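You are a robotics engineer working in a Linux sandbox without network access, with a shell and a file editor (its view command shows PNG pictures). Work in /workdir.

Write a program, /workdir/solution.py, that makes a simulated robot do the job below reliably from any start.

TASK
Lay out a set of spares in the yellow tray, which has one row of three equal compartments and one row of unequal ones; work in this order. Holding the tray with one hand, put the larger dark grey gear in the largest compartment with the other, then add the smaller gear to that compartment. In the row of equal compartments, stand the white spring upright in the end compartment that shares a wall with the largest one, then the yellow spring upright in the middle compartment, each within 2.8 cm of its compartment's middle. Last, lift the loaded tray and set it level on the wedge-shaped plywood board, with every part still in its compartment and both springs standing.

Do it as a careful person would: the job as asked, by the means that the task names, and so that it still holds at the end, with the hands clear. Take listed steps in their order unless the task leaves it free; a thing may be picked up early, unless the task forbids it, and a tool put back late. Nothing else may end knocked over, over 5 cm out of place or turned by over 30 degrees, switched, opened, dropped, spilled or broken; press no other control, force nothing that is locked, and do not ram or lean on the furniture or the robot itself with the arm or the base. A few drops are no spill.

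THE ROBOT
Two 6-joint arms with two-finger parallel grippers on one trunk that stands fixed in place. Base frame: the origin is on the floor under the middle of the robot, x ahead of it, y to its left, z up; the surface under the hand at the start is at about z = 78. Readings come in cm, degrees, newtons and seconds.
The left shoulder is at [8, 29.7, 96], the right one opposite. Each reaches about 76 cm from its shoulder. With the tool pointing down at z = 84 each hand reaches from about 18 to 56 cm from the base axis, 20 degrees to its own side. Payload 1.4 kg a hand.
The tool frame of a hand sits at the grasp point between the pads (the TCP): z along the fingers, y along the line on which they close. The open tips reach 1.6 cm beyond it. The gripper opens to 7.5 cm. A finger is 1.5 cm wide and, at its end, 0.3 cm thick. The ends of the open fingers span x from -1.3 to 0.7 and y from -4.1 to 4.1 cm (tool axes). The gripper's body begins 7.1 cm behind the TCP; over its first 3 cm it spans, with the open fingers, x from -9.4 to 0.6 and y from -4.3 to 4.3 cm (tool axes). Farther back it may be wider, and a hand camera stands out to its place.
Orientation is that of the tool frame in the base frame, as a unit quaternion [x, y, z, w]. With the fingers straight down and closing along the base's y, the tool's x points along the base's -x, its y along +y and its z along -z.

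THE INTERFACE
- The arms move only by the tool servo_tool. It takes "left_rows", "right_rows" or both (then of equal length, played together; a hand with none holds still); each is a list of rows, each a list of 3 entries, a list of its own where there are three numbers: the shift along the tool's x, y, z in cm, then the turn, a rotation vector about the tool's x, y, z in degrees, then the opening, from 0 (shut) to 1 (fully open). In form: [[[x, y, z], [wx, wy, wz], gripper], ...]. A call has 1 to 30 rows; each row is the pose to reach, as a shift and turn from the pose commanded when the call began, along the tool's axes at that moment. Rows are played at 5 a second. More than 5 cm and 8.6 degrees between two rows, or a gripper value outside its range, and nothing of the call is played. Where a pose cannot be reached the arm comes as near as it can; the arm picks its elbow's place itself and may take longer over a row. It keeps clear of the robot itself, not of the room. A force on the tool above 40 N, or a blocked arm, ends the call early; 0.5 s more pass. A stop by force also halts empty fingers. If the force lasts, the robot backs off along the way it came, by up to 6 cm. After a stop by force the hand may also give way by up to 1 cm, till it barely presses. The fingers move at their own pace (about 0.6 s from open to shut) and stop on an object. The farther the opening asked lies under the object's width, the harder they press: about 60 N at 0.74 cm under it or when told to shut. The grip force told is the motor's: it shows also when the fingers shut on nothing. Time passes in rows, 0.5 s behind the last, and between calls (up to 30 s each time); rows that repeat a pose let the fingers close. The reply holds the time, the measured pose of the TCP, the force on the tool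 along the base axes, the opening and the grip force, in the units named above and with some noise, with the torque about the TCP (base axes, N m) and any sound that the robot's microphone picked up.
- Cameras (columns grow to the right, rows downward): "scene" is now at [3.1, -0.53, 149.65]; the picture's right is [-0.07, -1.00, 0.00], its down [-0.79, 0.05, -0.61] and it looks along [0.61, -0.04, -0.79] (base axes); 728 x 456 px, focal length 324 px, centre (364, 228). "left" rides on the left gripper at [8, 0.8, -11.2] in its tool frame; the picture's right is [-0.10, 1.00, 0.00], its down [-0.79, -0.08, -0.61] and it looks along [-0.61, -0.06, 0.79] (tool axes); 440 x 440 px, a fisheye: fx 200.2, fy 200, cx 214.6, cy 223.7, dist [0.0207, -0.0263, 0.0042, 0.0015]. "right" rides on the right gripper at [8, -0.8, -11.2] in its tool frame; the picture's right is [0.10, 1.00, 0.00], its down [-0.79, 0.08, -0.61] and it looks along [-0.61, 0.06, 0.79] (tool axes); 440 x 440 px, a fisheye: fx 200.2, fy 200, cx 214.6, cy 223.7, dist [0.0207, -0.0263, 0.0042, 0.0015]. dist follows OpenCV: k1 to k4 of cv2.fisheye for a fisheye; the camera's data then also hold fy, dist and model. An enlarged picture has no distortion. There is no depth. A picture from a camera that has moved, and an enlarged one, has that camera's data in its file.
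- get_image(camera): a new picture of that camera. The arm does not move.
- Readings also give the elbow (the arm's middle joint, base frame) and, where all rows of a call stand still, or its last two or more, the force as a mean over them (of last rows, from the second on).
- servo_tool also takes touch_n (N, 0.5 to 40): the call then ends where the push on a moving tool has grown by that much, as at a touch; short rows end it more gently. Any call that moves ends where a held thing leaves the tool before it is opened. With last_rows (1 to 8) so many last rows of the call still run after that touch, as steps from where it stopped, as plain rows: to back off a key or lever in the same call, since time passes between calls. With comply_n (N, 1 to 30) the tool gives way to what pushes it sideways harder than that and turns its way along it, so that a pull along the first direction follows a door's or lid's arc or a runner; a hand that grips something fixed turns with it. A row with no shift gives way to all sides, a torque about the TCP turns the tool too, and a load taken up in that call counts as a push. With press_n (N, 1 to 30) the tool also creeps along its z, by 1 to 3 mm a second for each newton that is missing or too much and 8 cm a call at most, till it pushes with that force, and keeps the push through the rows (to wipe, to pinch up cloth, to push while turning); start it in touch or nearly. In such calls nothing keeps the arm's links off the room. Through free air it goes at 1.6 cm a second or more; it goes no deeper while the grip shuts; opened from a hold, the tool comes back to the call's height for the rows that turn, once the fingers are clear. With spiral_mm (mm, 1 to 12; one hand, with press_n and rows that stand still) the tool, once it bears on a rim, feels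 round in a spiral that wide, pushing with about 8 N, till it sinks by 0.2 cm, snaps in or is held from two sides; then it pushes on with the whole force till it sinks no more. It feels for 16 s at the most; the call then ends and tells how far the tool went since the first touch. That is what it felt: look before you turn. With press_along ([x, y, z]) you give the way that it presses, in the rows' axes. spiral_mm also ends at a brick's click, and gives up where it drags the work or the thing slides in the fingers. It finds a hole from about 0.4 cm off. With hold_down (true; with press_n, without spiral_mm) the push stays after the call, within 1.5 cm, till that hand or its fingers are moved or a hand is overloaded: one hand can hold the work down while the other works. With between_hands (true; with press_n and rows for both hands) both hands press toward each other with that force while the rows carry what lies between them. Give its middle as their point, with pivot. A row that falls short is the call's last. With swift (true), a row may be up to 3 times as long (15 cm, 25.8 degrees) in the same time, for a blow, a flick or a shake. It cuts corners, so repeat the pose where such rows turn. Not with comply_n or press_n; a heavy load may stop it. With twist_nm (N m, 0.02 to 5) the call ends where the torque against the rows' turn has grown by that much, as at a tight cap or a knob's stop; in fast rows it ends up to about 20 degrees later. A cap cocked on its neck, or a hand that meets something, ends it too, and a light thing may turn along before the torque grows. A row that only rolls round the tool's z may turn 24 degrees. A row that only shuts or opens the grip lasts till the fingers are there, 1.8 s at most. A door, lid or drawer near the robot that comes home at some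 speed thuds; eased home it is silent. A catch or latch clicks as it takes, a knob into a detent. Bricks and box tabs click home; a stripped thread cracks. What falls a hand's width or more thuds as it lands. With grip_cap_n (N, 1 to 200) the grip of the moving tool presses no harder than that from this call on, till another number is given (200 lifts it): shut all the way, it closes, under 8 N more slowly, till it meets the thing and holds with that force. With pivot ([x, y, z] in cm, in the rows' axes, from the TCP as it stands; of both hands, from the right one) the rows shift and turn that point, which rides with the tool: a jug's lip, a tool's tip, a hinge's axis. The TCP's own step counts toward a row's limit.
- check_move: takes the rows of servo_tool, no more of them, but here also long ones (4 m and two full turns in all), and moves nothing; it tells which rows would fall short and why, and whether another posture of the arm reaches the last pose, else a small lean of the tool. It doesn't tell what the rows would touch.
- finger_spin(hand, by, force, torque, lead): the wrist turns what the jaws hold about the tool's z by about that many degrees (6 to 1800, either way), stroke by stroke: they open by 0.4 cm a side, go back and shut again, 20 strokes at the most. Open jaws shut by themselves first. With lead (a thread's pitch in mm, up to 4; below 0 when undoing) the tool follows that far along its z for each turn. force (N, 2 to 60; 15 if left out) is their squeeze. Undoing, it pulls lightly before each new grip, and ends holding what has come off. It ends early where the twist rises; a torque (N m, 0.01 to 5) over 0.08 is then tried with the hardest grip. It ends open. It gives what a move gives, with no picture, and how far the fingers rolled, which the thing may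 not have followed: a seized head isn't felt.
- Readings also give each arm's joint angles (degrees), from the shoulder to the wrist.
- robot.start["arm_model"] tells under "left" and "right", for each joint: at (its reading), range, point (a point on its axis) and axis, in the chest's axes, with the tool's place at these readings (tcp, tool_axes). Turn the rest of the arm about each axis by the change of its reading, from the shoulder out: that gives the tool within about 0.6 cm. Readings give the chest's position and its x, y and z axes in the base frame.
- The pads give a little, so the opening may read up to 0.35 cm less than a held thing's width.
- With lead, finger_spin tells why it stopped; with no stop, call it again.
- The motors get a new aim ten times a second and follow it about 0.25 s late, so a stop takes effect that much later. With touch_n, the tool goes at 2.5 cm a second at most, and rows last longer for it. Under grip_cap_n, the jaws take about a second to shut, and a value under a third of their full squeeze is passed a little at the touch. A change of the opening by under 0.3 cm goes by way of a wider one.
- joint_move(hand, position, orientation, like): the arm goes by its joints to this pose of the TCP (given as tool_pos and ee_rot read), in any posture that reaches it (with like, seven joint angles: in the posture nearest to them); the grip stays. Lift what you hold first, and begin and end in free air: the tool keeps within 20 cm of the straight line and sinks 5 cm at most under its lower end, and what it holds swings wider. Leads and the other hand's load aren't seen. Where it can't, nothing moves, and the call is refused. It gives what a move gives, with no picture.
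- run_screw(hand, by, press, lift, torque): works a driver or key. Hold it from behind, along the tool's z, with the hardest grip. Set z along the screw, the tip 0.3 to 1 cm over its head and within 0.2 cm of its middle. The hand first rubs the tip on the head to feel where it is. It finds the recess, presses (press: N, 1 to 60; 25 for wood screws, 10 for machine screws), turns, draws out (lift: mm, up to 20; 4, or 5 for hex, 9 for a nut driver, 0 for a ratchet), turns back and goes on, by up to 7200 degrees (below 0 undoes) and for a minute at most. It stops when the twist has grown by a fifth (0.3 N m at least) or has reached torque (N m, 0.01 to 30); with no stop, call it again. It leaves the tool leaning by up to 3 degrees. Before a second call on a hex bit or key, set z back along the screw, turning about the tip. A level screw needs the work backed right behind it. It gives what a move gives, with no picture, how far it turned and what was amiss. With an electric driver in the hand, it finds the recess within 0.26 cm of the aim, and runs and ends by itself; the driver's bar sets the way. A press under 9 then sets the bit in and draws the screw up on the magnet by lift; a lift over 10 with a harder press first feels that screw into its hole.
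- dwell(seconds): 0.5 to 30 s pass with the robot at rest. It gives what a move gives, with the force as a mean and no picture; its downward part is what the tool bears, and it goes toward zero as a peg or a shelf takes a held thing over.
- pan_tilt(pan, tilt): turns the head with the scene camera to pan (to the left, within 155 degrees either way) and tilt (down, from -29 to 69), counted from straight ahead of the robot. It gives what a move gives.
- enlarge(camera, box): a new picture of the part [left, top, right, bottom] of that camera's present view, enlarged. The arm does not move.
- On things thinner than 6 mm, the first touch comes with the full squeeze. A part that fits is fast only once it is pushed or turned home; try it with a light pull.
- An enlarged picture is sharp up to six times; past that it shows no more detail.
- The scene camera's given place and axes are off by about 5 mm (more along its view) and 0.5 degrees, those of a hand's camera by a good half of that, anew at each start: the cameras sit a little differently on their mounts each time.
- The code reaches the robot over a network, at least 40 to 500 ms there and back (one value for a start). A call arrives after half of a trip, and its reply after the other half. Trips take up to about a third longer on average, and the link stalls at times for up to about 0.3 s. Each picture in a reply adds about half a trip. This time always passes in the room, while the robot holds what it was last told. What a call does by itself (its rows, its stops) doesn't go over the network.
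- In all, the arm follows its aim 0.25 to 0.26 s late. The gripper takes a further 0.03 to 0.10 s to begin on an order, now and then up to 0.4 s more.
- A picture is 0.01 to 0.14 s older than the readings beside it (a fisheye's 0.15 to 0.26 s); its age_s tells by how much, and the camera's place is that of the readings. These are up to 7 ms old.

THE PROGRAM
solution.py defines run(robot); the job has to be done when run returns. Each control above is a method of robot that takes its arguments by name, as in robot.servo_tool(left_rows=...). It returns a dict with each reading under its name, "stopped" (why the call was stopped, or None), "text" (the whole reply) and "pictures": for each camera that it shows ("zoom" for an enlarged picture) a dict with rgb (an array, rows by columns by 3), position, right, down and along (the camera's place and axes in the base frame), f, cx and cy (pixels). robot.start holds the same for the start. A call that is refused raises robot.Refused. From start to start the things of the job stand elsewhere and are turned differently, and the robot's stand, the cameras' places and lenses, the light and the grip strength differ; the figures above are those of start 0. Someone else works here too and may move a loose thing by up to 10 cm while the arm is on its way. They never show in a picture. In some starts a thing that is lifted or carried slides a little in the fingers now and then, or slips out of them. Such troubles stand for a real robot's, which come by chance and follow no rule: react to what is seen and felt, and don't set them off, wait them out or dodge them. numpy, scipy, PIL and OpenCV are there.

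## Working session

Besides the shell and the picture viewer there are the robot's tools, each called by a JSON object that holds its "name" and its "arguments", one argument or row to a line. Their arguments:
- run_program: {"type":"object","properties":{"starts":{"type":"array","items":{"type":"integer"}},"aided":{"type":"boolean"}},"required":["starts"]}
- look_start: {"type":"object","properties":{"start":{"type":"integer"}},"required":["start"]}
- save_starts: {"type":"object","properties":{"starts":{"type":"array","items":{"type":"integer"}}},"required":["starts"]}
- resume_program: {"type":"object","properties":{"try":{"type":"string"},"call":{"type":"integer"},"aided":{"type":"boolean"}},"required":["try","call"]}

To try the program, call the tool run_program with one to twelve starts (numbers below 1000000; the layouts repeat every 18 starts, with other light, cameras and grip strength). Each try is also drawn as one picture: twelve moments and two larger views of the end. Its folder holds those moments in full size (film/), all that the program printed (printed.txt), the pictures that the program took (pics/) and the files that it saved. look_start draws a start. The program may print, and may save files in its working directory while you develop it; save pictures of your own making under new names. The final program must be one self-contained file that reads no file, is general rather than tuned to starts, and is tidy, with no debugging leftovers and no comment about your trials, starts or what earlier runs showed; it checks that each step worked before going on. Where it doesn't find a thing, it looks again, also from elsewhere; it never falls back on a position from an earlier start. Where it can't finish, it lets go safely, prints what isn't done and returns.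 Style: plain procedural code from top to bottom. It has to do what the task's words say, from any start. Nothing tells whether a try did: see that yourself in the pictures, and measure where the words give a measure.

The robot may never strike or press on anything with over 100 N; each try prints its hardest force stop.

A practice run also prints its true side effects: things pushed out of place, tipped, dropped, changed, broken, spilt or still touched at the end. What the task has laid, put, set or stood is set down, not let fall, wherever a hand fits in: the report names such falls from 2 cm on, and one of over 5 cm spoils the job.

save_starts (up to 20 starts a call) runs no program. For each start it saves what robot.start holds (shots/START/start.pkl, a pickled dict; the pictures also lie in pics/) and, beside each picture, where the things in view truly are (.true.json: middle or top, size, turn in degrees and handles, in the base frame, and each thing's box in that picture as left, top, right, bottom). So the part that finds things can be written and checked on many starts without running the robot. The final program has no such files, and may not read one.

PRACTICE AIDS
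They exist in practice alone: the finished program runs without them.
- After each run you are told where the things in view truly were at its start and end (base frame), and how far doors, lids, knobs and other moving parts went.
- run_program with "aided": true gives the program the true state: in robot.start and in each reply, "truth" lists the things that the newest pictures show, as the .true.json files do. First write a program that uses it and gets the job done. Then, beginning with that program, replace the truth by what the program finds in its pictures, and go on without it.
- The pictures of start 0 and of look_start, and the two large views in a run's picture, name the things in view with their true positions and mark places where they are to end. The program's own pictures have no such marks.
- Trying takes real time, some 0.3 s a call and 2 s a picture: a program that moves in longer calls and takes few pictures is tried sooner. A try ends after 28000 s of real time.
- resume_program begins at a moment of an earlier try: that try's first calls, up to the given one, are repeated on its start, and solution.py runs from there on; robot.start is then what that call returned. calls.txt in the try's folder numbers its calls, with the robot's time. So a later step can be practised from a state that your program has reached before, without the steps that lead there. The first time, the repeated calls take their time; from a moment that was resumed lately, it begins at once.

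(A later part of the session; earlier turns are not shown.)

```bash
cd /workdir && sed -n 1,420p src/b_vision.py
```

```text
# ---------------------------------------------------------------- pictures

def picture_from(reply, key):
    picture = dict(reply["pictures"][key])
    axes = Rotation.from_matrix(np.array([picture["right"], picture["down"], picture["along"]]).T)
    picture["pose"] = frame(picture["position"], axes.as_matrix())
    picture["clear"] = np.ones(picture["rgb"].shape[:2], np.uint8)
    return picture


def reposed(picture, motion):
    return dict(picture, pose=motion @ picture["pose"])


def project(picture, points):
    seen = (points - picture["pose"][:3, 3]) @ picture["pose"][:3, :3]
    if picture.get("model") == "fisheye":
        off = np.hypot(seen[..., 0], seen[..., 1]) + 1e-9
        angle = np.arctan2(off, seen[..., 2])
        scale = angle * np.polyval(np.r_[picture["dist"][::-1], 1], np.minimum(angle, 1.3) ** 2) / off
    else:
        scale = 1 / np.maximum(seen[..., 2], 0.1)
    focal = np.array([picture["f"], picture.get("fy", picture["f"])])
    return seen[..., :2] * scale[..., None] * focal + [picture["cx"] - 0.5, picture["cy"] - 0.5]


def sample(image, pixels):
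    pixels = pixels.astype(np.float32)
    return cv2.remap(image, pixels[..., 0], pixels[..., 1], cv2.INTER_LINEAR)


def pixels_per_cm(picture, point):
    ray = point - picture["pose"][:3, 3]
    return picture["f"] / max(norm(ray) if picture.get("model") == "fisheye" else ray @ picture["pose"][:3, 2], 5)


def blur(image, sigma):
    return cv2.GaussianBlur(image.astype(np.float32), (0, 0), sigma)


def morph(image, operation, size):
    size = int(size) // 2 * 2 + 1
    image = image.astype(np.uint8) if image.dtype == bool else image
    return cv2.morphologyEx(image, operation, cv2.getStructuringElement(cv2.MORPH_ELLIPSE, (size, size)))


def yellowness(rgb):
    rgb = rgb.astype(np.float32)
    return (np.minimum(rgb[..., 0], rgb[..., 1]) - rgb[..., 2]) / (rgb.max(-1) + 12)


def blobs(mask):
    """The connected pieces of a mask, largest first."""
    _, labels, stats, _ = cv2.connectedComponentsWithStats(mask.astype(np.uint8))
    return [labels == i + 1 for i in np.argsort(-stats[1:, cv2.CC_STAT_AREA])[:6]]


def outline(picture, points, count=56):
    """Evenly spread points on the outline that a convex body shows, with their outward normals in the picture."""
    pixels = project(picture, points)
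    order = cv2.convexHull(pixels.astype(np.float32), returnPoints=False)[:, 0]
    order = np.r_[order, order[0]]
    sides = np.diff(pixels[order], axis=0)
    ends = np.r_[0, np.cumsum(norm(sides))]
    at = (np.arange(count) + 0.5) / count * ends[-1]
    along = sides[np.searchsorted(ends, at) - 1]
    spread = np.stack([np.interp(at, ends, points[order, k]) for k in range(3)], 1)
    return spread, along[:, ::-1] * [1, -1] / norm(along)[:, None]


def outline_scores(picture, layers, pixels, normals, gap, bridge=1):
    """For each row of pixels on an outline, the share of it across which one of the layers falls off outward.

    Breaks in the outline, as between teeth or coils, are bridged over so many points.
    """
    inner, outer = pixels - gap * normals, pixels + gap * normals
    within, without = (ndimage.maximum_filter1d([sample(layer, side) for layer in layers], bridge, mode="wrap")
                       for side in (inner, outer))
    shown = sample(picture["clear"], inner) * sample(picture["clear"], outer)
    return (np.tanh((within - without).max(0)) * shown).sum(1) / np.maximum(shown.sum(1), 0.4 * len(normals))


# ---------------------------------------------------------------- the bench from above

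MAP_SCALE = 6
MAP_X, MAP_Y = np.arange(24, 82, 1 / MAP_SCALE), np.arange(-76, 76, 1 / MAP_SCALE)
MAP = lattice(MAP_X, MAP_Y, [BENCH]).reshape(len(MAP_X), len(MAP_Y), 3)


def from_above(picture, grid):
    """The picture laid on a level grid of points, and where it covers them."""
    size = grid.shape[1::-1]
    pixels = cv2.resize(project(picture, grid).astype(np.float32), None, fx=2, fy=2)
    rgb = cv2.resize(sample(picture["rgb"], pixels).astype(np.float32), size, interpolation=cv2.INTER_AREA)
    return rgb, cv2.resize(sample(picture["clear"].astype(np.float32), pixels), size) > 0.999


def mosaic(pictures, height=0.0):
    rgb, covered = np.zeros(MAP.shape, np.float32), np.zeros(MAP.shape[:2], bool)
    for picture in pictures:
        part, shown = from_above(picture, MAP + [0, 0, height])
        rgb[shown] = part[shown]
        covered |= shown
    return rgb, covered


def on_map(layer, points):
    rows = np.clip(((points[..., 0] - MAP_X[0]) * MAP_SCALE + 0.5).astype(int), 0, len(MAP_X) - 1)
    columns = np.clip(((points[..., 1] - MAP_Y[0]) * MAP_SCALE + 0.5).astype(int), 0, len(MAP_Y) - 1)
    return layer[rows, columns]


def distance_from(mask):
    """Each map cell's distance from the mask; below zero inside it."""
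    return (ndimage.distance_transform_edt(~mask) - ndimage.distance_transform_edt(mask)) / MAP_SCALE


def mottle(rgb, shown):
    """The faint pattern of the bench top, evened out, and where it shows."""
    light = np.log(rgb.mean(-1) + 8)
    calm = morph(blur(light, 0.8), cv2.MORPH_GRADIENT, 3) < 0.14
    mask = morph(shown & calm & (yellowness(rgb) < 0.1) & (rgb.mean(-1) > 35), cv2.MORPH_ERODE, 5).astype(np.float32)

    def mean(image, sigma):
        return blur(image * mask, sigma) / (blur(mask, sigma) + 1e-5)

    pattern = mean(light, 0.8) - mean(light, 2.5)
    pattern -= mean(pattern, 2.5)
    pattern /= np.sqrt(mean(pattern ** 2, 4) + 1e-6)
    return np.clip(pattern, -2, 2) * mask, mask


def bench_layout(rgb, covered):
    """The x of the bench's front edge, and the map cells that show something other than its bare top."""
    light = np.log(blur(rgb.mean(-1), 0.7) + 8)
    middle = abs(MAP_Y) < 45
    usable = morph(covered, cv2.MORPH_ERODE, 9)[:, middle]
    rise = np.median((np.roll(light, -2, 0) - np.roll(light, 2, 0))[:, middle] * usable, 1)
    level = np.median(light[:, middle], 1)
    lasting = np.minimum(rise, np.roll(level, -6) - np.roll(level, 6)) * (MAP_X < 52)
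    steps = np.flatnonzero((lasting > min(0.08, 0.5 * lasting.max())) & (rise == ndimage.maximum_filter1d(rise, 7)))
    edge = MAP_X[steps[-1]] if len(steps) else MAP_X[0]
    top = covered & (MAP[..., 0] > edge + 0.5)
    near = top & (MAP[..., 0] < edge + 25)
    tint = rgb / (rgb.mean(-1, keepdims=True) + 8)
    odd = (norm(tint - np.median(tint[near], 0)) > 0.22) | (light < np.median(light[near]) - 0.7)
    far = odd & top & (MAP[..., 0] > edge + 34)
    if far.any():  # the flat mat is not in the way
        odd &= ~((MAP[..., 0] > edge + 31) & (norm(tint - np.median(tint[far], 0)) < 0.25) & (abs(light - np.median(light[far])) < 0.6))
    return edge, morph(ndimage.binary_fill_holes(morph(odd & top, cv2.MORPH_OPEN, 5)), cv2.MORPH_OPEN, 7) > 0


def wood_and_bench(rgb, where):
    """Which of the cells show plywood, and which bare bench."""
    tint = rgb / (rgb.mean(-1, keepdims=True) + 8)
    grey = where & (yellowness(rgb) < 0.05)
    tint -= np.median(tint[grey], 0) if grey.any() else 0
    warm, red = tint[..., 0] - tint[..., 2], tint[..., 0] - tint[..., 1]
    wood = (warm > 0.25) & (red > 0.27 * warm) & (red < 0.72 * warm) & (yellowness(rgb) < 0.4)
    return where & wood, where & (norm(tint) < 0.08)


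def find_board(pictures):
    """The corners of the plywood board, or None."""
    wood, _ = wood_and_bench(*mosaic(pictures, BOARD_THICKNESS))
    for blob in blobs(morph(wood, cv2.MORPH_OPEN, 5)):
        hull = cv2.convexHull(MAP[blob][:, :2].astype(np.float32))
        area = blob.sum() / MAP_SCALE ** 2
        if 160 < area < 260 and area > 0.9 * cv2.contourArea(hull):
            return cv2.approxPolyDP(hull, 0.25, True)[:, 0].astype(float)
    return None


def refit_board(pictures, corners):
    """The corners of the partly hidden board: as they were, unless wood now shows beside them."""
    rgb, shown = mosaic(pictures, BOARD_THICKNESS)
    outside = outside_board(corners, MAP)
    wood, bare = wood_and_bench(rgb, shown & (outside < 12) & (rgb.mean(-1) > 60))
    wood = morph(wood, cv2.MORPH_OPEN, 7) > 0
    if (wood & (outside > 0.8)).sum() < 5 * MAP_SCALE ** 2:
        return corners
    evidence = np.float32(wood - 0.5 * bare)
    axis = span(16, 1 / MAP_SCALE)
    best = evidence[outside < 0].sum() + 5 * MAP_SCALE ** 2, corners
    for yaw in range(0, 360, 4):
        shape = (corners - corners.mean(0)) @ turn([0, 0, yaw])[:2, :2]
        stencil = np.float32(outside_board(shape, lattice(axis, axis)) < 0).reshape(len(axis), -1)
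        scores = cv2.filter2D(evidence, -1, stencil, borderType=cv2.BORDER_CONSTANT)
        best = max(best, (scores.max(), shape + MAP.reshape(-1, 3)[scores.argmax(), :2]), key=lambda fit: fit[0])
    return best[1]


# ---------------------------------------------------------------- the tray

def tray_edges(picture, tray, reach):
    """Points of the tray's outline, the pixels within reach where the yellow really ends, and the normals there."""
    points, normals = tray_rim(0.4)
    foot, top = points - TRAY_TAPER * normals + [0, 0, 0.15], points + [0, 0, TRAY_HEIGHT - 0.15]
    eye = apply(np.linalg.inv(tray), picture["pose"][:3, 3])
    facing = ((eye - top) * (normals - [0, 0, TRAY_TAPER / TRAY_HEIGHT])).sum(1) > 0
    points = np.where(facing[:, None], foot, top)
    pixels = project(picture, apply(tray, points))
    along = project(picture, apply(tray, points + 0.05 * np.cross([0, 0, 1], normals))) - pixels
    across = along[:, ::-1] * [-1, 1] / (norm(along)[:, None] + 1e-9)
    steps = span(reach * pixels_per_cm(picture, tray[:3, 3]) + 3, 0.5)
    strips = pixels[:, None] + steps[:, None] * across[:, None]
    rgb = sample(blur(picture["rgb"], 0.7), strips)
    chroma = rgb[..., :2].mean(-1) - rgb[..., 2]
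    fall = chroma[:, 4:-8] - chroma[:, 8:-4]
    inside, outside = rgb[:, :-12], rgb[:, 12:]
    plain = (yellowness(inside) > 0.3) & (yellowness(outside) < np.minimum(0.33, yellowness(inside) - 0.2))
    fall = fall * (plain & (outside.max(-1) > 45) & (sample(picture["clear"], strips)[:, 12:] > 0))
    weight = np.maximum(fall - 0.6 * fall.max(1, keepdims=True), 0)
    weight *= abs(np.arange(fall.shape[1]) - fall.argmax(1)[:, None]) < 5
    found = fall.max(1) > 10
    offset = (weight * steps[6:-6]).sum(1) / (weight.sum(1) + 1e-9)
    return points[found], (pixels + offset[:, None] * across)[found], across[found]


def fit_tray(picture, tray, reaches=(1.5, 0.6, 0.25), free=(0, 1, 5), slack=(5, 5, 20)):
    """Move the tray by the free ones of its six freedoms till it fits; also gives the share of outline that does."""
    scale, guess = pixels_per_cm(picture, tray[:3, 3]), tray
    spread = np.eye(6)[list(free)]
    change, share = np.zeros(len(free)), 0.0
    for reach in reaches:
        points, pixels, across = tray_edges(picture, tray, reach)
        if len(points) < 12:
            return guess, 0.0

        def misfit(trial):
            moved = project(picture, apply(nudge(trial @ spread, guess[:3, 3]) @ guess, points))
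            return np.r_[((moved - pixels) * across).sum(1) / scale, 0.06 * trial / slack]

        fit = least_squares(misfit, change, loss="cauchy", f_scale=reach / 4)
        change, share = fit.x, (abs(fit.fun[:len(points)]) < 0.1).sum() / len(tray_rim(0.4)[0])
        tray = nudge(change @ spread, guess[:3, 3]) @ guess
    return tray, share


def cross_wall_contrast(picture, tray):
    """How clearly the bright top edges of the cross walls show where this pose of the tray puts them."""
    light, total = np.log(blur(picture["rgb"][..., 1], 0.6) + 8), 0.0
    for (x, y0), (_, y1) in CROSS_WALLS:
        points = lattice(x + span(0.5, 0.05), np.linspace(y0 + 0.8, y1 - 0.8, 16), [TRAY_HEIGHT - 0.1])
        profile = np.median(sample(light, project(picture, apply(tray, points)).reshape(-1, 16, 2)), 1)
        total += (profile[4:-4] - np.maximum(profile[:-8], profile[8:])).max()
    return total


def find_tray(pictures):
    """The pose of the tray, taken to stand on the bench, or None."""
    rgb, _ = mosaic(pictures, TRAY_HEIGHT / 2)
    mask = morph(morph(yellowness(rgb) > 0.4, cv2.MORPH_CLOSE, 3), cv2.MORPH_OPEN, 2.6 * MAP_SCALE)
    for blob in blobs(mask):
        if blob.sum() / MAP_SCALE ** 2 < 90:
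            break
        (x, y), _, yaw = cv2.minAreaRect(MAP[blob][:, :2].astype(np.float32))
        picture = best_picture(pictures, np.array([x, y, BENCH]))
        fits = [fit_tray(picture, level_frame(x, y, yaw + by), (2.5, 1.2, 0.6, 0.25)) for by in (0, 90)]
        tray, share = max(fits, key=lambda fit: fit[1])
        if share > 0.35:
            return max((tray, tray @ level_frame(0, 0, 180, 0)), key=lambda pose: cross_wall_contrast(picture, pose))
    return None


def standing_tray(picture, tray, board):
    """The exact pose of the tray: on the bench, on the board, or aslant over the board's edge."""
    tray = level_frame(*tray[:2, 3], yaw_of(tray))
    if outside_board(board, apply(tray, tray_points())).min() > 0:
        return fit_tray(picture, tray)[0]
    if outside_board(board, tray[:3, 3]) < -2:
        return fit_tray(picture, raised(tray, BOARD_THICKNESS))[0]
    return fit_tray(picture, raised(tray, BOARD_THICKNESS / 2), free=range(6), slack=(5, 5, 0.05, 3, 3, 20))[0]


def best_picture(pictures, point):
    """The picture in which the point lies farthest from the border."""
    def room(picture):
        pixel = project(picture, point)
        return min(pixel.min(), (picture["rgb"].shape[1::-1] - pixel).min())
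    return max(pictures, key=room)


def head_correction(picture, tray):
    """The motion of the head camera, in its own axes, that makes the tray stand level on the bench."""
    seen, share = fit_tray(picture, tray, (0.6, 0.3, 0.25), range(6), (5, 5, 1.5, 0.7, 0.7, 20))
    if share < 0.6:
        return np.eye(4)
    motion = level_frame(*seen[:2, 3], yaw_of(seen)) @ np.linalg.inv(seen)
    camera = motion @ picture["pose"]
    camera[:2, 3] = picture["pose"][:2, 3]
    return np.linalg.inv(picture["pose"]) @ camera


# ---------------------------------------------------------------- gears and springs

def standing_out(layer, size):
    """How far what is narrower than size rises over its surroundings, less the picture's grain."""
    rise = cv2.morphologyEx(layer, cv2.MORPH_TOPHAT, np.ones((int(size) // 2 * 2 + 1,) * 2, np.uint8))
    return rise - 1.8 * np.percentile(rise, 35)


def part_layers(rgb, name, scale):
    """Where the picture looks like a gear's steel or a spring's coils, and layers that fall off at the part's outline."""
    rgb = blur(rgb, max(0.7, 0.035 * scale))
    red, green, blue = np.moveaxis(np.log(rgb + 15), -1, 0)
    yellow = np.clip(yellowness(rgb), 0, 0.6) / 0.2
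    if name in GEARS:
        light = np.maximum(red, green)
        dark = (np.percentile(light, 70) - light) / 0.35
        violet = blur(np.maximum((red + blue) / 2 - green, -0.1), 0.06 * scale) / 0.04
        steel = (dark > 1.9 + 0.7 * yellow) | (standing_out(violet, 3.2 * scale) > 0.6) & (dark > -0.2)
        steel = morph(morph(steel, cv2.MORPH_OPEN, 0.15 * scale), cv2.MORPH_CLOSE, 0.9 * scale)
        return morph(steel, cv2.MORPH_OPEN, 0.6 * scale) > 0, [dark, violet, -yellow]
    if name == "white spring":
        white = np.log(rgb.min(-1) * np.clip(1.3 - yellow / 1.5, 0, 1) + 60) / 0.2
        layers = [white, np.minimum(red - blue, 0.1) / 0.07]
    else:
        layers = [yellow, (red - green) / 0.045]
    wire = np.max([standing_out(layer, 0.6 * scale) for layer in layers], 0) > 0.5
    return morph(morph(wire, cv2.MORPH_CLOSE, scale), cv2.MORPH_OPEN, 0.7 * scale) > 0, layers


def share_at(picture, mask, pixels):
    """For each row of pixels, the share of them that lies in the mask."""
    shown = sample(picture["clear"], pixels)
    return (sample(mask.astype(np.uint8), pixels) * shown).sum(1) / np.maximum(shown.sum(1), 0.3 * shown.shape[1])


def cropped(picture, point, reach):
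    middle = project(picture, point)
    half, size = reach * pixels_per_cm(picture, point), np.array(picture["rgb"].shape[1::-1])
    (x0, y0), (x1, y1) = np.clip(middle - half, 0, size - 8).astype(int), np.clip(middle + half, 8, size).astype(int)
    return dict(picture, rgb=picture["rgb"][y0:y1, x0:x1], clear=picture["clear"][y0:y1, x0:x1].copy(),
                cx=picture["cx"] - x0, cy=picture["cy"] - y0)


def covered_by(picture, points):
    """The pixels that a convex body covers."""
    hull = cv2.convexHull(np.clip(project(picture, points), -5000, 5000).round().astype(np.int32))
    return cv2.fillConvexPoly(np.zeros_like(picture["clear"]), hull, 1) > 0


def colours_agree(picture, name, pose):
    """Whether the colours within the outline of a part at this pose are that part's."""
    rgb, shown = picture["rgb"], picture["clear"] > 0
    inside = covered_by(picture, apply(pose, part_points(name)))
    around = (morph(inside, cv2.MORPH_DILATE, 1.6 * pixels_per_cm(picture, pose[:3, 3])) > 0) & ~inside
    inside, around = rgb[inside & shown], rgb[around & shown]
    if not len(inside) or not len(around):
        return False
    usual = np.percentile(rgb[..., 0], 70)
    darkest, whitest = np.percentile(inside[:, 0], 15) / usual, np.percentile(inside.min(-1), 85) / usual
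    if name in GEARS:
        red, green, _ = np.percentile(inside, 60, 0)
        return np.percentile(inside[:, 0], 6) < 0.3 * usual and 0.17 * usual < red < 1.2 * green + 3
    yellow = (yellowness(inside) < 0.3).mean() < 0.1 + 0.75 * (yellowness(around) < 0.3).mean()
    return yellow if name == "yellow spring" else not yellow and darkest + whitest > 1.2


def fit_part(picture, name, poses, reach, gaps):
    """Slide each of the poses level, by up to reach, till the part fits the picture; gives the best and its score.

    gaps tells how far points are from other things.
    """
    scale = pixels_per_cm(picture, poses[0][:3, 3])
    alike, layers = part_layers(picture["rgb"], name, scale)
    near = morph(alike, cv2.MORPH_DILATE, 0.8 * scale)
    core = np.outer(span(0.35, 0.175), [0, 0, PARTS[name]["height"]])
    halo = 0.15 if name in GEARS else 0.3
    fits = [(pose, 0.0) for pose in poses]
    for reach, step, gap in ((reach, 0.16, 0.18), (0.2, 0.04, 0.1)):
        soft = [blur(layer, 0.4 * gap * scale) for layer in layers]
        tried = [(poses[0], 0.0)]
        for pose, _ in fits:
            shifts = lattice(span(reach, step), span(reach, step), [0])[:, None]
            shifts = shifts[sample(near, project(picture, pose[:3, 3] + shifts))[:, 0] > 0]
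            shifts = shifts[(gaps(apply(pose, core) + shifts) > 0.45 * PARTS[name]["radius"]).all(1)]
            if not len(shifts):
                continue
            points, normals = outline(picture, apply(pose, part_points(name)), 96)
            pixels = project(picture, points + shifts)
            middle = pixels.mean(1, keepdims=True)
            inner = middle + (pixels - middle) * np.resize([0.35, 0.85, 0.65], len(points))[:, None]
            filled = share_at(picture, alike, inner) - 0.8 * share_at(picture, alike, pixels + halo * scale * normals)
            scores = np.clip(1.3 * filled - 0.15, 0, 1) * outline_scores(picture, soft, pixels, normals, max(gap * scale, 1.2), 5)
            tried.append((shifted(pose, shifts[scores.argmax(), 0]), float(scores.max())))
        fits = sorted(tried, key=lambda fit: -fit[1])[:4]
    return fits[0]


def resting(name, place, yaw=0.0, lean=0.0):
    """The pose of a part over a place on the floor: upright, or tipped by lean toward yaw."""
    rotation = turn([0, 0, yaw]) @ turn([0, lean, 0])
    return frame(np.add(place, [0, 0, -(part_points(name) @ rotation[2]).min()]), rotation)


def upright(pose):
    return abs(pose[2, 2]) > 0.95


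def likely_places(pictures, name, allowed):
    """The places on the bench where a patch that looks like the part stands out most from all that is round it."""
    def as_layer(picture):
        scale = picture["f"] * -picture["pose"][2, 2] / (picture["pose"][2, 3] - BENCH)
        return dict(picture, rgb=np.dstack(3 * [part_layers(picture["rgb"], name, scale)[0].astype(np.float32)]))

    layer, covered = mosaic(map(as_layer, pictures), PARTS[name]["height"] / 2)
    layer = blur(layer[..., 0], 0.45 * MAP_SCALE)
    layer = cv2.morphologyEx(layer, cv2.MORPH_TOPHAT, np.ones((1, 8 * MAP_SCALE + 1), np.uint8))  # drops the seam
    radius = (2.3 if name in GEARS else 3.3) * MAP_SCALE
    around = [np.roll(layer, (round(radius * np.cos(a)), round(radius * np.sin(a))), (0, 1))
              for a in np.linspace(0, 2 * np.pi, 12, endpoint=False)]
    rise = (layer - np.sort(around, 0)[-4]) * (allowed & (morph(covered, cv2.MORPH_ERODE, 3 * MAP_SCALE) > 0))
    peaks = (rise == morph(rise, cv2.MORPH_DILATE, 3 * MAP_SCALE)) & (rise > 0.3)
    return MAP[peaks][np.argsort(-rise[peaks])[:8]]
```

```bash
cd /workdir && sed -n 420,520p src/b_vision.py; cat src/c_motion.py
```

```text
# ---------------------------------------------------------------- the hands, by sight

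def mask_hand(picture, tool, width):
    """Mark the pixels that a gripper at this pose hides."""
    bodies = [finger_corners(width, side, FINGER[i:i + 2]) for side in (-1, 1) for i in range(len(FINGER) - 1)]
    bodies += [lattice((-9.6, 0.6), np.linspace(-1, 1, 7) * max(4.6, width / 2 + 2.4), (-9.2, -5.8)),
               lattice((-7.5, -1.3), (-3.1, 0, 3.1), (-26, -16, -9))]
    for body in bodies:
        pixels = np.clip(project(picture, apply(tool, body)), -5000, 5000)
        hull = cv2.convexHull(pixels.round().astype(np.int32))
        cv2.fillConvexPoly(picture["clear"], hull, 0)
        cv2.polylines(picture["clear"], [hull], True, 0, max(2, int(0.25 * pixels_per_cm(picture, tool[:3, 3]))))


def fingertip_offset(picture, tool, width):
    """How far the fingertips show from where the hand camera's data put them, in the tool's axes, and a score."""
    scale = pixels_per_cm(picture, tool[:3, 3])
    edges = [outline(picture, apply(tool, finger_corners(width, side, FINGER[:2])), 70) for side in (-1, 1)]
    points, normals = (np.vstack(part) for part in zip(*edges))
    front = apply(np.linalg.inv(tool), points)[:, 2] > 0.15
    dark = -np.log(picture["rgb"].max(-1) + 10.0) / 0.7
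    offset, score = np.zeros(3), 0.0
    for reach, step, gap in ((0.96, 0.12, 0.16), (0.24, 0.03, 0.06)):
        shifts = offset + lattice(span(reach, step), span(reach, step), span(reach, step))
        pixels = project(picture, points[front] + shifts[:, None] @ tool[:3, :3].T)
        scores = outline_scores(picture, [blur(dark, 0.5 * gap * scale)], pixels, normals[front], gap * scale)
        offset, score = shifts[scores.argmax()], scores.max()
    return offset, score


def match_patches(picture, bench_pattern, bench_mask, reach):
    """Patches of the bench in a hand picture: where its pose puts them and where they lie on the map."""
    camera, half = picture["pose"][:3, 3], 12
    sight = min(2.4 * (camera[2] - BENCH) + 6, 34)
    rows, columns = (np.flatnonzero(abs(axis - at) < sight + 4) for axis, at in zip((MAP_X, MAP_Y), camera))
    if min(len(rows), len(columns)) < 4 * half:
        return np.zeros((0, 3)), np.zeros((0, 3))
    grid = MAP[np.ix_(rows, columns)]
    rgb, shown = from_above(picture, grid)
    pattern, mask = mottle(rgb, shown & (norm(grid[..., :2] - camera[:2]) < sight))
    known = np.pad(bench_pattern, reach)[rows[0]:, columns[0]:]
    box = (2 * half + 1,) * 2
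    usable = (cv2.blur(mask, box) > 0.55) & (cv2.blur(bench_mask[np.ix_(rows, columns)], box) > 0.4)
    placed, mapped = [], []
    for i, j in lattice(range(half, len(rows) - half, 10), range(half, len(columns) - half, 10)):
        if not usable[i, j]:
            continue
        match = cv2.matchTemplate(known[i - half:i + half + 2 * reach + 1, j - half:j + half + 2 * reach + 1],
                                  pattern[i - half:i + half + 1, j - half:j + half + 1], cv2.TM_CCORR_NORMED)
        a, b = np.unravel_index(match.argmax(), match.shape)
        if 0 < a < 2 * reach and 0 < b < 2 * reach and 0.27 < match[a, b] < 0.999:
            fine = [0.5 * (m[0] - m[2]) / (m[0] + m[2] - 2 * m[1] - 1e-9)
                    for m in (match[a - 1:a + 2, b], match[a, b - 1:b + 2])]
            placed.append(grid[i, j])
            mapped.append(grid[i, j] + np.array([a + fine[0] - reach, b + fine[1] - reach, 0]) / MAP_SCALE)
    return np.reshape(placed, (-1, 3)), np.reshape(mapped, (-1, 3))


def camera_change(camera, placed, mapped, tolerance):
    """The small motion of a camera that brings most patches to their places on the map, and how many."""
    def landing(change):
        eye, rays = camera + change[:3], (placed - camera) @ turn(change[3:]).T
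        return (eye + rays * (BENCH - eye[2]) / rays[:, 2:] - mapped)[:, :2]

    prior = np.diag(0.03 / np.array([1, 1, 1, 3, 3, 3]))
    start = landing(np.zeros(6))
    slopes = np.stack([(landing(0.01 * unit) - start) / 0.01 for unit in np.eye(6)], -1)
    draws = np.random.default_rng(0).integers(len(placed), size=(600, 3))
    rows, misses = slopes[draws].reshape(-1, 6, 6), start[draws].reshape(-1, 6, 1)
    across = rows.transpose(0, 2, 1)
    changes = -np.linalg.solve(across @ rows + 9 * prior @ prior, across @ misses)[..., 0]
    agreeing = norm(start + np.einsum("nij,kj->kni", slopes, changes)) < tolerance
    best = agreeing.sum(1).argmax()
    change, good = changes[best], agreeing[best]
    for _ in range(2):
        change = least_squares(lambda trial: np.r_[landing(trial)[good].ravel(), prior @ trial], change,
                               loss="soft_l1", f_scale=0.06).x
        good = norm(landing(change)) < tolerance
    return change, int(good.sum())


def register(picture, bench_pattern, bench_mask):
    """The motion that takes a hand picture's pose to its true one, or None if the bench's pattern isn't found."""
    for reaches in ((9, 4, 3), (22, 12, 6, 3)):
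        motion, count = np.eye(4), 0
        for reach in reaches:
            moved = reposed(picture, motion)
            placed, mapped = match_patches(moved, bench_pattern, bench_mask, reach)
            if len(placed) < 8:
                count = 0
                break
            change, count = camera_change(moved["pose"][:3, 3], placed, mapped, 0.3 if reach > 4 else 0.17)
            motion = nudge(change, moved["pose"][:3, 3]) @ motion
        if count >= max(25, 0.6 * len(placed)):
            return motion
    return None


# ---------------------------------------------------------------- the arms

def new_arm(start, hand):
    """An arm's geometry and all that is kept track of for it."""
    model, chest = start["arm_model"][hand], np.array(start["chest position"])
    points, axes = model["point"] + chest, np.array(model["axis"])
    wrist = points[6] + axes[6] * ((points[5] - points[6]) @ axes[6])
    outward = np.cross(axes[1], [0, 0, 1])
    links = np.array([points[3] - points[1], points[4] - points[3], wrist - points[4]])
    leans = np.degrees(np.arctan2(links @ outward, links[:, 2]))
    limits = np.delete(np.array(model["range"], float), 2, 0)
    limits[2, 0] = LEAST_ELBOW_BEND
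    return dict(hand=hand, base=np.r_[points[0, :2], points[1, 2]], step=(points[1] - points[0]) @ outward,
                lengths=norm(links), zero=wrap(np.diff(np.r_[0, leans]) - np.array(model["at"])[[1, 3, 4]]),
                wrist=np.array(model["tool_axes"]) @ (wrist - model["tcp"] - chest), sense=axes[0, 2], limits=limits,
                lead=np.zeros(6), shift=np.zeros(3), twist=np.zeros(3), tip_offset=None,
                opening=FULL_OPEN, holds=None, in_hand=None, claim=None, parked=False)


def joints_for(arm, poses):
    rotation = poses[..., :3, :3]
    wrist = poses[..., :3, 3] + rotation @ arm["wrist"] - arm["base"]
    azimuth = np.arctan2(wrist[..., 1], wrist[..., 0])
    outward = np.stack([np.cos(azimuth), np.sin(azimuth), 0 * azimuth], -1)
    sideways = np.einsum("...i,...ij->j...", np.cross([0, 0, 1], outward), rotation)
    pitch = np.arctan2((rotation[..., 2] * outward).sum(-1), rotation[..., 2, 2]) % (2 * np.pi)
    upper, fore, last = arm["lengths"]
    out = norm(wrist[..., :2]) - arm["step"] - last * np.sin(pitch)
    up = wrist[..., 2] - last * np.cos(pitch)
    bend = np.arccos(np.clip((out ** 2 + up ** 2 - upper ** 2 - fore ** 2) / (2 * upper * fore), -1, 1))
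    lift = np.arctan2(out, up) - np.arctan2(fore * np.sin(bend), upper + fore * np.cos(bend))
    swing, roll = np.arcsin(np.clip(sideways[2], -1, 1)), np.arctan2(-sideways[0], sideways[1])
    sense = arm["sense"]
    angles = np.stack([sense * azimuth, lift, bend, pitch - lift - bend, np.pi / 2 - sense * swing, -sense * roll], -1)
    return np.degrees(angles) - np.r_[0, arm["zero"], 0, 0]


def pose_for(arm, joints):
    sense, leans = arm["sense"], np.cumsum(joints[1:4] + arm["zero"])
    spin = turn([0, 0, sense * joints[0]])
    rotation = spin @ turn([0, leans[2], 0]) @ turn([sense * (joints[4] - 90), 0, 0]) @ turn([0, 0, sense * joints[5]])
    out, up = arm["lengths"] @ np.sin(np.radians(leans)), arm["lengths"] @ np.cos(np.radians(leans))
    return frame(arm["base"] + spin @ [arm["step"] + out, 0, up] - rotation @ arm["wrist"], rotation)


def joint_room(arm, poses):
    """How many degrees are left to the nearest joint limit at each pose."""
    joints = joints_for(arm, poses)
    return np.minimum(joints - arm["limits"][:, 0], arm["limits"][:, 1] - joints).min(-1)


def azimuth_of(arm, points):
    return np.degrees(np.arctan2(points[..., 1] - arm["base"][1], points[..., 0] - arm["base"][0]))


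def tool_pose(position, heading, tilt):
    """The tool with its fingers closing level, pointing down and by tilt toward the heading."""
    return frame(position, turn([0, 0, heading]) @ turn([0, 180 - tilt, 0]))


def corrected(arm, pose, sense=1):
    """From a pose as the motors read it to the pose on the map, or back with sense -1."""
    twist = turn([0, 0, azimuth_of(arm, pose[:3, 3])]) @ arm["twist"]
    return frame(pose[:3, 3] + sense * arm["shift"], turn(sense * twist) @ pose[:3, :3])


def hand_pose(arm):
    return corrected(arm, arm["read"])


def take_readings(world, reply):
    for hand in SIDE:
        world[hand]["read"] = frame(reply[f"{hand}_tool_pos"], Rotation.from_quat(reply[f"{hand}_ee_rot"]).as_matrix())
        world[hand]["width"] = reply[f"{hand}_gripper_width"]
    return reply


def play(world, arm, steps, **options):
    """Play rows, given as poses relative to the one now commanded."""
    arm["parked"], origin = False, np.eye(4)
    for first in range(0, len(steps), 30):
        rows = [[step[:3, 3].tolist(), turn_vector(step[:3, :3]).tolist(), float(arm["opening"] / FULL_OPEN)]
                for step in np.linalg.inv(origin) @ steps[first:first + 30]]
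        origin = steps[first:first + 30][-1]
        reply = take_readings(world, world["robot"].servo_tool(**{f"{arm['hand']}_rows": rows}, **options))
        if reply["stopped"]:
            arm["lead"] = np.zeros(6)
            if "left the tool" in reply["stopped"]:
                lost, arm["holds"] = arm["holds"], None
                raise Mishap(f"the {lost or 'load'} has slipped out")
            raise Mishap(f"the {arm['hand']} hand was stopped: {reply['stopped']}")


def follow(world, arm, poses):
    """Follow poses on the map, a row each. Each joint is led by as much as friction holds it back."""
    before = joints_for(arm, arm["read"])
    wanted = joints_for(arm, np.array([corrected(arm, pose, -1) for pose in poses]))
    lead, aims = arm["lead"], [pose_for(arm, before + arm["lead"])]
    for joints, step in zip(wanted, np.diff(np.vstack([before, wanted]), axis=0)):
        lead = np.clip(lead + 8 * step, -JOINT_LAG, JOINT_LAG)
        aim = pose_for(arm, joints + lead)
        count = int(max(np.array(apart(aims[-1], aim)) / ROW_LIMITS)) + 1
        aims.extend(between(aims[-1], aim, np.arange(1, count + 1) / count))
    play(world, arm, np.linalg.inv(aims[0]) @ np.array(aims[1:] + 2 * aims[-1:]))
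    behind = wanted[-1] + lead - joints_for(arm, arm["read"])
    arm["lead"] = np.where(abs(lead) == JOINT_LAG, lead, np.clip(behind, -JOINT_LAG, JOINT_LAG))


def paced(poses, speed):
    """A path taken at about this speed in cm/s, starting and ending softly, as one pose a row."""
    lengths = [max(distance, angle / 1.7, 1e-6) for distance, angle in map(apart, poses[:-1], poses[1:])]
    ends = np.r_[0, np.cumsum(lengths)]
    count = int(ends[-1] / (speed / 5)) + 2
    strides = np.minimum(np.minimum(np.arange(count), np.arange(count)[::-1]) + 1, 3)
    reached = np.cumsum(strides) / strides.sum() * ends[-1]
    pieces = np.minimum(np.searchsorted(ends, reached), len(lengths)) - 1
    return [between(poses[i], poses[i + 1], [(at - ends[i]) / lengths[i]])[0] for i, at in zip(pieces, reached)]


def move(world, arm, target, speed=6.0, trims=0):
    """Go straight to a pose on the map, then make up for what is missing, at most trims times."""
    for _ in range(trims + 1):
        if not close_to(hand_pose(arm), target, 0.14, 1.0):
            follow(world, arm, paced([hand_pose(arm), target], speed))


def set_fingers(world, arm, opening, force=200):
    arm["opening"] = min(opening, FULL_OPEN)
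    play(world, arm, np.tile(np.eye(4), (3, 1, 1)), grip_cap_n=force)


def swing(world, arm, azimuth):
    """Swing the drawn-in arm round its base, high over the bench."""
    pose = drawn_in(arm, azimuth)
    joints = joints_for(arm, pose)
    reply = take_readings(world, world["robot"].joint_move(
        hand=arm["hand"], position=pose[:3, 3].tolist(), like=np.insert(joints, 2, 0).tolist(),
        orientation=Rotation.from_matrix(pose[:3, :3]).as_quat().tolist()))
    arm["lead"], arm["parked"] = np.clip(joints - joints_for(arm, arm["read"]), -JOINT_LAG, JOINT_LAG), False
    if reply["stopped"]:
        raise Mishap(f"the {arm['hand']} arm was stopped: {reply['stopped']}")


def drawn_in(arm, azimuth):
    return tool_pose([*(arm["base"][:2] + turn([0, 0, azimuth])[:2, 0] * 33), BENCH + PARK_HEIGHT], azimuth, 20)


def route(arm, start, end, height, bulge=0.0):
    """Poses that lead up to a height, across in a bow and down, drawn in where the arm would be stretched."""
    shares = np.linspace(0, 1, 17)
    azimuths = azimuth_of(arm, np.array([start, end])[:, :3, 3])
    spin = np.diff(azimuths + wrap([yaw_of(start), yaw_of(end)] - azimuths))[0]
    across = between(start, frame(end[:3, 3], turn([0, 0, -spin]) @ end[:3, :3]), shares)
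    across[:, :3, :3] = turn(np.outer(shares, [0, 0, spin])) @ across[:, :3, :3]
    way = end[:3, 3] - start[:3, 3]
    across[:, :3, 3] += np.outer(np.sin(np.pi * shares), np.cross([0, 0, bulge], way) / max(norm(way), 1))
    across[:, 2, 3] = max(BENCH + height, min(start[2, 3], end[2, 3]))
    for _ in range(30):
        stretched = joints_for(arm, across)[:, 2] < LEAST_ELBOW_BEND
        inward = arm["base"][:2] - across[:, :2, 3]
        across[:, :2, 3] += 0.4 * stretched[:, None] * inward / norm(inward)[:, None]
        if not stretched.any():
            break
    return np.concatenate([between(start, across[0], [0, 0.33, 0.66]), across, between(across[-1], end, [0.33, 0.66, 1])])
```

```bash
cd /workdir && cat src/d_look.py
```

```text
# ---------------------------------------------------------------- looking

def head_look(world, point, focal):
    """An enlarged picture from the head camera, round a point and with about this focal length."""
    scene = world["scene"]
    size = np.array(scene["rgb"].shape[1::-1])
    half = size / 2 * scene["f"] / focal
    middle = np.clip(project(scene, np.asarray(point, float)), half, size - half)
    box = [int(edge) for edge in np.r_[middle - half, middle + half]]
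    picture = picture_from(world["robot"].enlarge(camera="scene", box=box), "zoom")
    picture["pose"] = picture["pose"] @ world["head_fix"]
    return without_hands(picture, world)


def turn_head(world, pan):
    take_readings(world, world["robot"].pan_tilt(pan=pan, tilt=HEAD_TILT))
    world["scene"] = picture_from(world["robot"].get_image(camera="scene"), "scene")


def without_hands(picture, world):
    for hand in SIDE:
        if not world[hand]["parked"]:
            mask_hand(picture, hand_pose(world[hand]), world[hand]["width"])
    return picture


def hand_picture(world, arm, picture):
    """A picture from a hand's camera, placed on the map."""
    picture = reposed(picture, hand_pose(arm) @ frame(-arm["tip_offset"]) @ np.linalg.inv(arm["read"]))
    return without_hands(picture, world)


def hand_look(world, arm):
    """A picture from a hand's camera. The bench's pattern in it corrects the hand's pose."""
    picture = hand_picture(world, arm, picture_from(world["robot"].get_image(camera=arm["hand"]), arm["hand"]))
    motion = register(picture, *world["mottle"])
    if motion is None:
        return picture
    seen, read = motion @ hand_pose(arm), arm["read"]
    arm["shift"] = seen[:3, 3] - read[:3, 3]
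    arm["twist"] = turn_vector(seen[:3, :3] @ read[:3, :3].T) @ turn([0, 0, azimuth_of(arm, read[:3, 3])])
    return reposed(picture, motion)


def hand_close_up(world, arm, wide, point, reach):
    """An enlargement of the hand camera's present wide picture round a point."""
    half = min(reach * pixels_per_cm(wide, point), 110)
    middle = np.clip(project(wide, point), half, np.array(wide["rgb"].shape[1::-1]) - half)
    box = [int(edge) for edge in np.r_[middle - half, middle + half]]
    return hand_picture(world, arm, picture_from(world["robot"].enlarge(camera=arm["hand"], box=box), "zoom"))


def floor_under(world, points):
    """The height of what bears a thing at these points: the tray's floor, the board or the bench."""
    floor = BENCH + BOARD_THICKNESS * (outside_board(world["board"], points) < 0)
    return np.where(outside_tray(world["tray"], points) < 0, world["tray"][2, 3] + TRAY_FLOOR, floor)


def clear_view(world, picture, name, point, reach):
    """The picture round a point, with the walls and the other parts that stand before it masked."""
    picture, tray = cropped(picture, point, reach), world["tray"]
    camera = picture["pose"][:3, 3]
    eye, behind = apply(np.linalg.inv(tray), [camera, point])
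    for first, last in WALLS:
        across = int(first[1] == last[1])
        if (eye[across] - first[across]) * (behind[across] - first[across]) < 0:
            foot = np.linspace([*first, 0], [*last, 0], 9)
            pixels = project(picture, apply(tray, np.vstack([foot, foot[::-1] + [0, 0, TRAY_HEIGHT]])))
            cv2.fillPoly(picture["clear"], [np.clip(pixels, -5000, 5000).round().astype(np.int32)], 0)
    for other, pose in world["parts"].items():
        if other != name:
            picture["clear"][covered_by(picture, apply(pose, part_points(other)))] = 0
    return picture


def hidden(world, picture, name, pose):
    """Whether walls, fingers or other parts hide much of a part at this pose."""
    view = clear_view(world, picture, name, pose[:3, 3], 4)
    inside = covered_by(view, apply(pose, part_points(name)))
    return view["clear"][inside].sum() <= 0.65 * inside.sum()


def see_part(world, picture, name, near, reach):
    """The pose in which a part best fits the picture within reach of a point, and the score."""
    def gaps(points):
        return room(world, points, [name, "clutter"])

    place = np.r_[near[:2], floor_under(world, np.r_[near[:2], BENCH])]
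    view = clear_view(world, picture, name, resting(name, place)[:3, 3], 1.4 * reach + 4)
    pose, score = fit_part(view, name, [resting(name, place)], reach, gaps)
    if 0.02 < score < 0.75:
        leans = (115,) if name in GEARS else (32, 48, 90) if outside_tray(world["tray"], place) < 2 else (90,)
        poses = [resting(name, place, yaw, lean) for lean in leans for yaw in range(0, 180 if lean == 90 else 360, 12)]
        fallen, fallen_score = fit_part(view, name, poses + [resting(name, place, 0, 180)], reach + 0.6, gaps)
        if 0.82 * fallen_score > score:
            pose, score = fallen, 0.82 * fallen_score
    if reach > 1 and score > 0.2:
        return see_part(world, picture, name, pose[:3, 3], 0.8)
    score *= colours_agree(view, name, pose)
    return resting(name, np.r_[pose[:2, 3], place[2]]) if name in GEARS else pose, score


def look_at_part(world, arm, name, reach):
    """Correct a part's pose with a hand's camera, as far as it is in sight."""
    pose = world["parts"][name]
    picture = hand_close_up(world, arm, hand_look(world, arm), pose[:3, 3], 4.8)
    seen, score = see_part(world, picture, name, pose[:3, 3], reach)
    if score > 0.5:
        world["parts"][name] = seen
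    elif score < 0.25 and not hidden(world, picture, name, pose):
        raise Mishap(f"the {name} is not where it should be")


def find_parts(world, pictures, close_up, stowed):
    """Find the parts not yet known, on the bench or in the tray, the plainest first.

    One that was stowed in the tray is taken to be still there if its place is hidden and it shows nowhere else.
    """
    cells = apply(world["tray"], np.pad(CELLS.mean(1), ((0, 0), (0, 1))))
    depth = MAP[..., 0] - world["edge"]
    bench = (depth > 0.5) & (depth < SEARCH_DEPTH) & (world["clutter"] > 0.3) & (outside_tray(world["tray"], MAP) > 0.3)
    bench &= np.min([norm(MAP[..., :2] - world[hand]["base"][:2]) for hand in SIDE], 0) < 68
    fits = []
    for name in missing_parts(world):
        searches = [(close_up, name, cell, 2.8) for cell in cells]
        searches += [(best_picture(pictures, place), name, place, 1.2) for place in likely_places(pictures, name, bench)]
        fits += [(*see_part(world, *search), search) for search in searches]
        if name in stowed and name in GEARS and hidden(world, close_up, name, world["tray"] @ stowed[name]):
            fits.append((world["tray"] @ stowed[name], 0.65, (close_up, name, None, 0)))
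    while any(score > 0.42 for _, score, _ in fits):
        pose, _, (_, name, _, _) = max(fits, key=lambda fit: fit[1])
        world["parts"][name] = pose
        fits = [fit for fit in fits if fit[2][1] != name]
        for i, (other, _, search) in enumerate(fits):
            if search[3] and norm(other[:3, 3] - pose[:3, 3]) < 4:
                fits[i] = *see_part(world, *search), search


def missing_parts(world):
    return [name for name in PARTS if name not in world["parts"]]


def survey(world):
    """Find everything anew with the head camera, both arms being out of the way."""
    tiles = [head_look(world, [49, y, BENCH], 1000) for y in (46, -46, 0)]
    tray = find_tray(tiles)
    if tray is None:
        raise Unseen("the tray is not in sight")
    close_up = head_look(world, tray[:3, 3] + [0, 0, 2], 1700)
    if "board" not in world:
        fix = head_correction(close_up, tray)
        world["head_fix"] = world["head_fix"] @ fix
        tray = close_up["pose"] @ fix @ np.linalg.inv(close_up["pose"]) @ tray
        for picture in tiles + [close_up]:
            picture["pose"] = picture["pose"] @ fix
    board = refit_board(tiles, world["board"]) if "board" in world else find_board(tiles)
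    if board is None:
        raise Unseen("the board is not in sight")
    tray = standing_tray(close_up, tray, board)
    stowed = {name: np.linalg.inv(world["tray"]) @ world["parts"][name] for name in load_of(world)}
    rgb, covered = mosaic(tiles)
    edge, odd = bench_layout(rgb, covered)
    odd &= morph((yellowness(rgb) > 0.3) & (outside_tray(tray, MAP) < 5), cv2.MORPH_DILATE, 7) == 0
    odd &= (outside_tray(tray, MAP) > 1.5) & (outside_board(board, MAP) > 1.2)
    clutter = (morph(odd, cv2.MORPH_OPEN, 4.2 * MAP_SCALE) > 0) | odd & (MAP[..., 0] > edge + SEARCH_DEPTH)
    world.update(tray=tray, board=board, edge=edge, parts={}, mottle=mottle(rgb, covered & (MAP[..., 0] > edge + 0.5)),
                 clutter=distance_from(clutter | (MAP[..., 0] > MAP_X[-2])))
    find_parts(world, tiles, close_up, stowed)


def see_tray(world, picture):
    """Correct the standing tray's pose from a picture; gives the correction."""
    tray, share = fit_tray(picture, world["tray"])
    if share < 0.2:
        tray = find_tray([head_look(world, world["tray"][:3, 3], 800)])
        if tray is not None:
            put_tray(world, tray)
        raise Mishap("the tray is not where it should be")
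    change = tray @ np.linalg.inv(world["tray"])
    put_tray(world, tray)
    return change


def see_held_tray(world, arm):
    """Measure how the lifted tray lies in the fingers."""
    picture = hand_look(world, arm)
    tray, share = fit_tray(picture, hand_pose(arm) @ arm["in_hand"], (1.5, 0.7, 0.35, 0.25), range(6), (0.5, 0.5, 0.5, 8, 8, 8))
    if share < 0.2 or arm["width"] < LEAST_WALL:
        raise Mishap("the tray does not lie in the fingers as it should")
    arm["in_hand"] = np.linalg.inv(hand_pose(arm)) @ tray


def load_of(world):
    return [name for name, pose in world["parts"].items() if outside_tray(world["tray"], pose[:3, 3]) < 0]


def put_tray(world, tray):
    """Note a new pose of the tray, and of what lies in it."""
    for name in load_of(world):
        world["parts"][name] = tray @ np.linalg.inv(world["tray"]) @ world["parts"][name]
    world["tray"] = tray


def in_place(world, name):
    if name not in world["parts"]:
        return False
    pose, (low, high) = np.linalg.inv(world["tray"]) @ world["parts"][name], np.array(PARTS[name]["cell"])
    inside = all(low < pose[:2, 3]) and all(pose[:2, 3] < high)
    return inside and (name in GEARS or upright(pose) and norm(pose[:2, 3] - (low + high) / 2) < 2.4)


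def on_board(world):
    return "board" in world and norm(world["tray"][:2, 3] - board_middle(world["board"])) < 1.8
```

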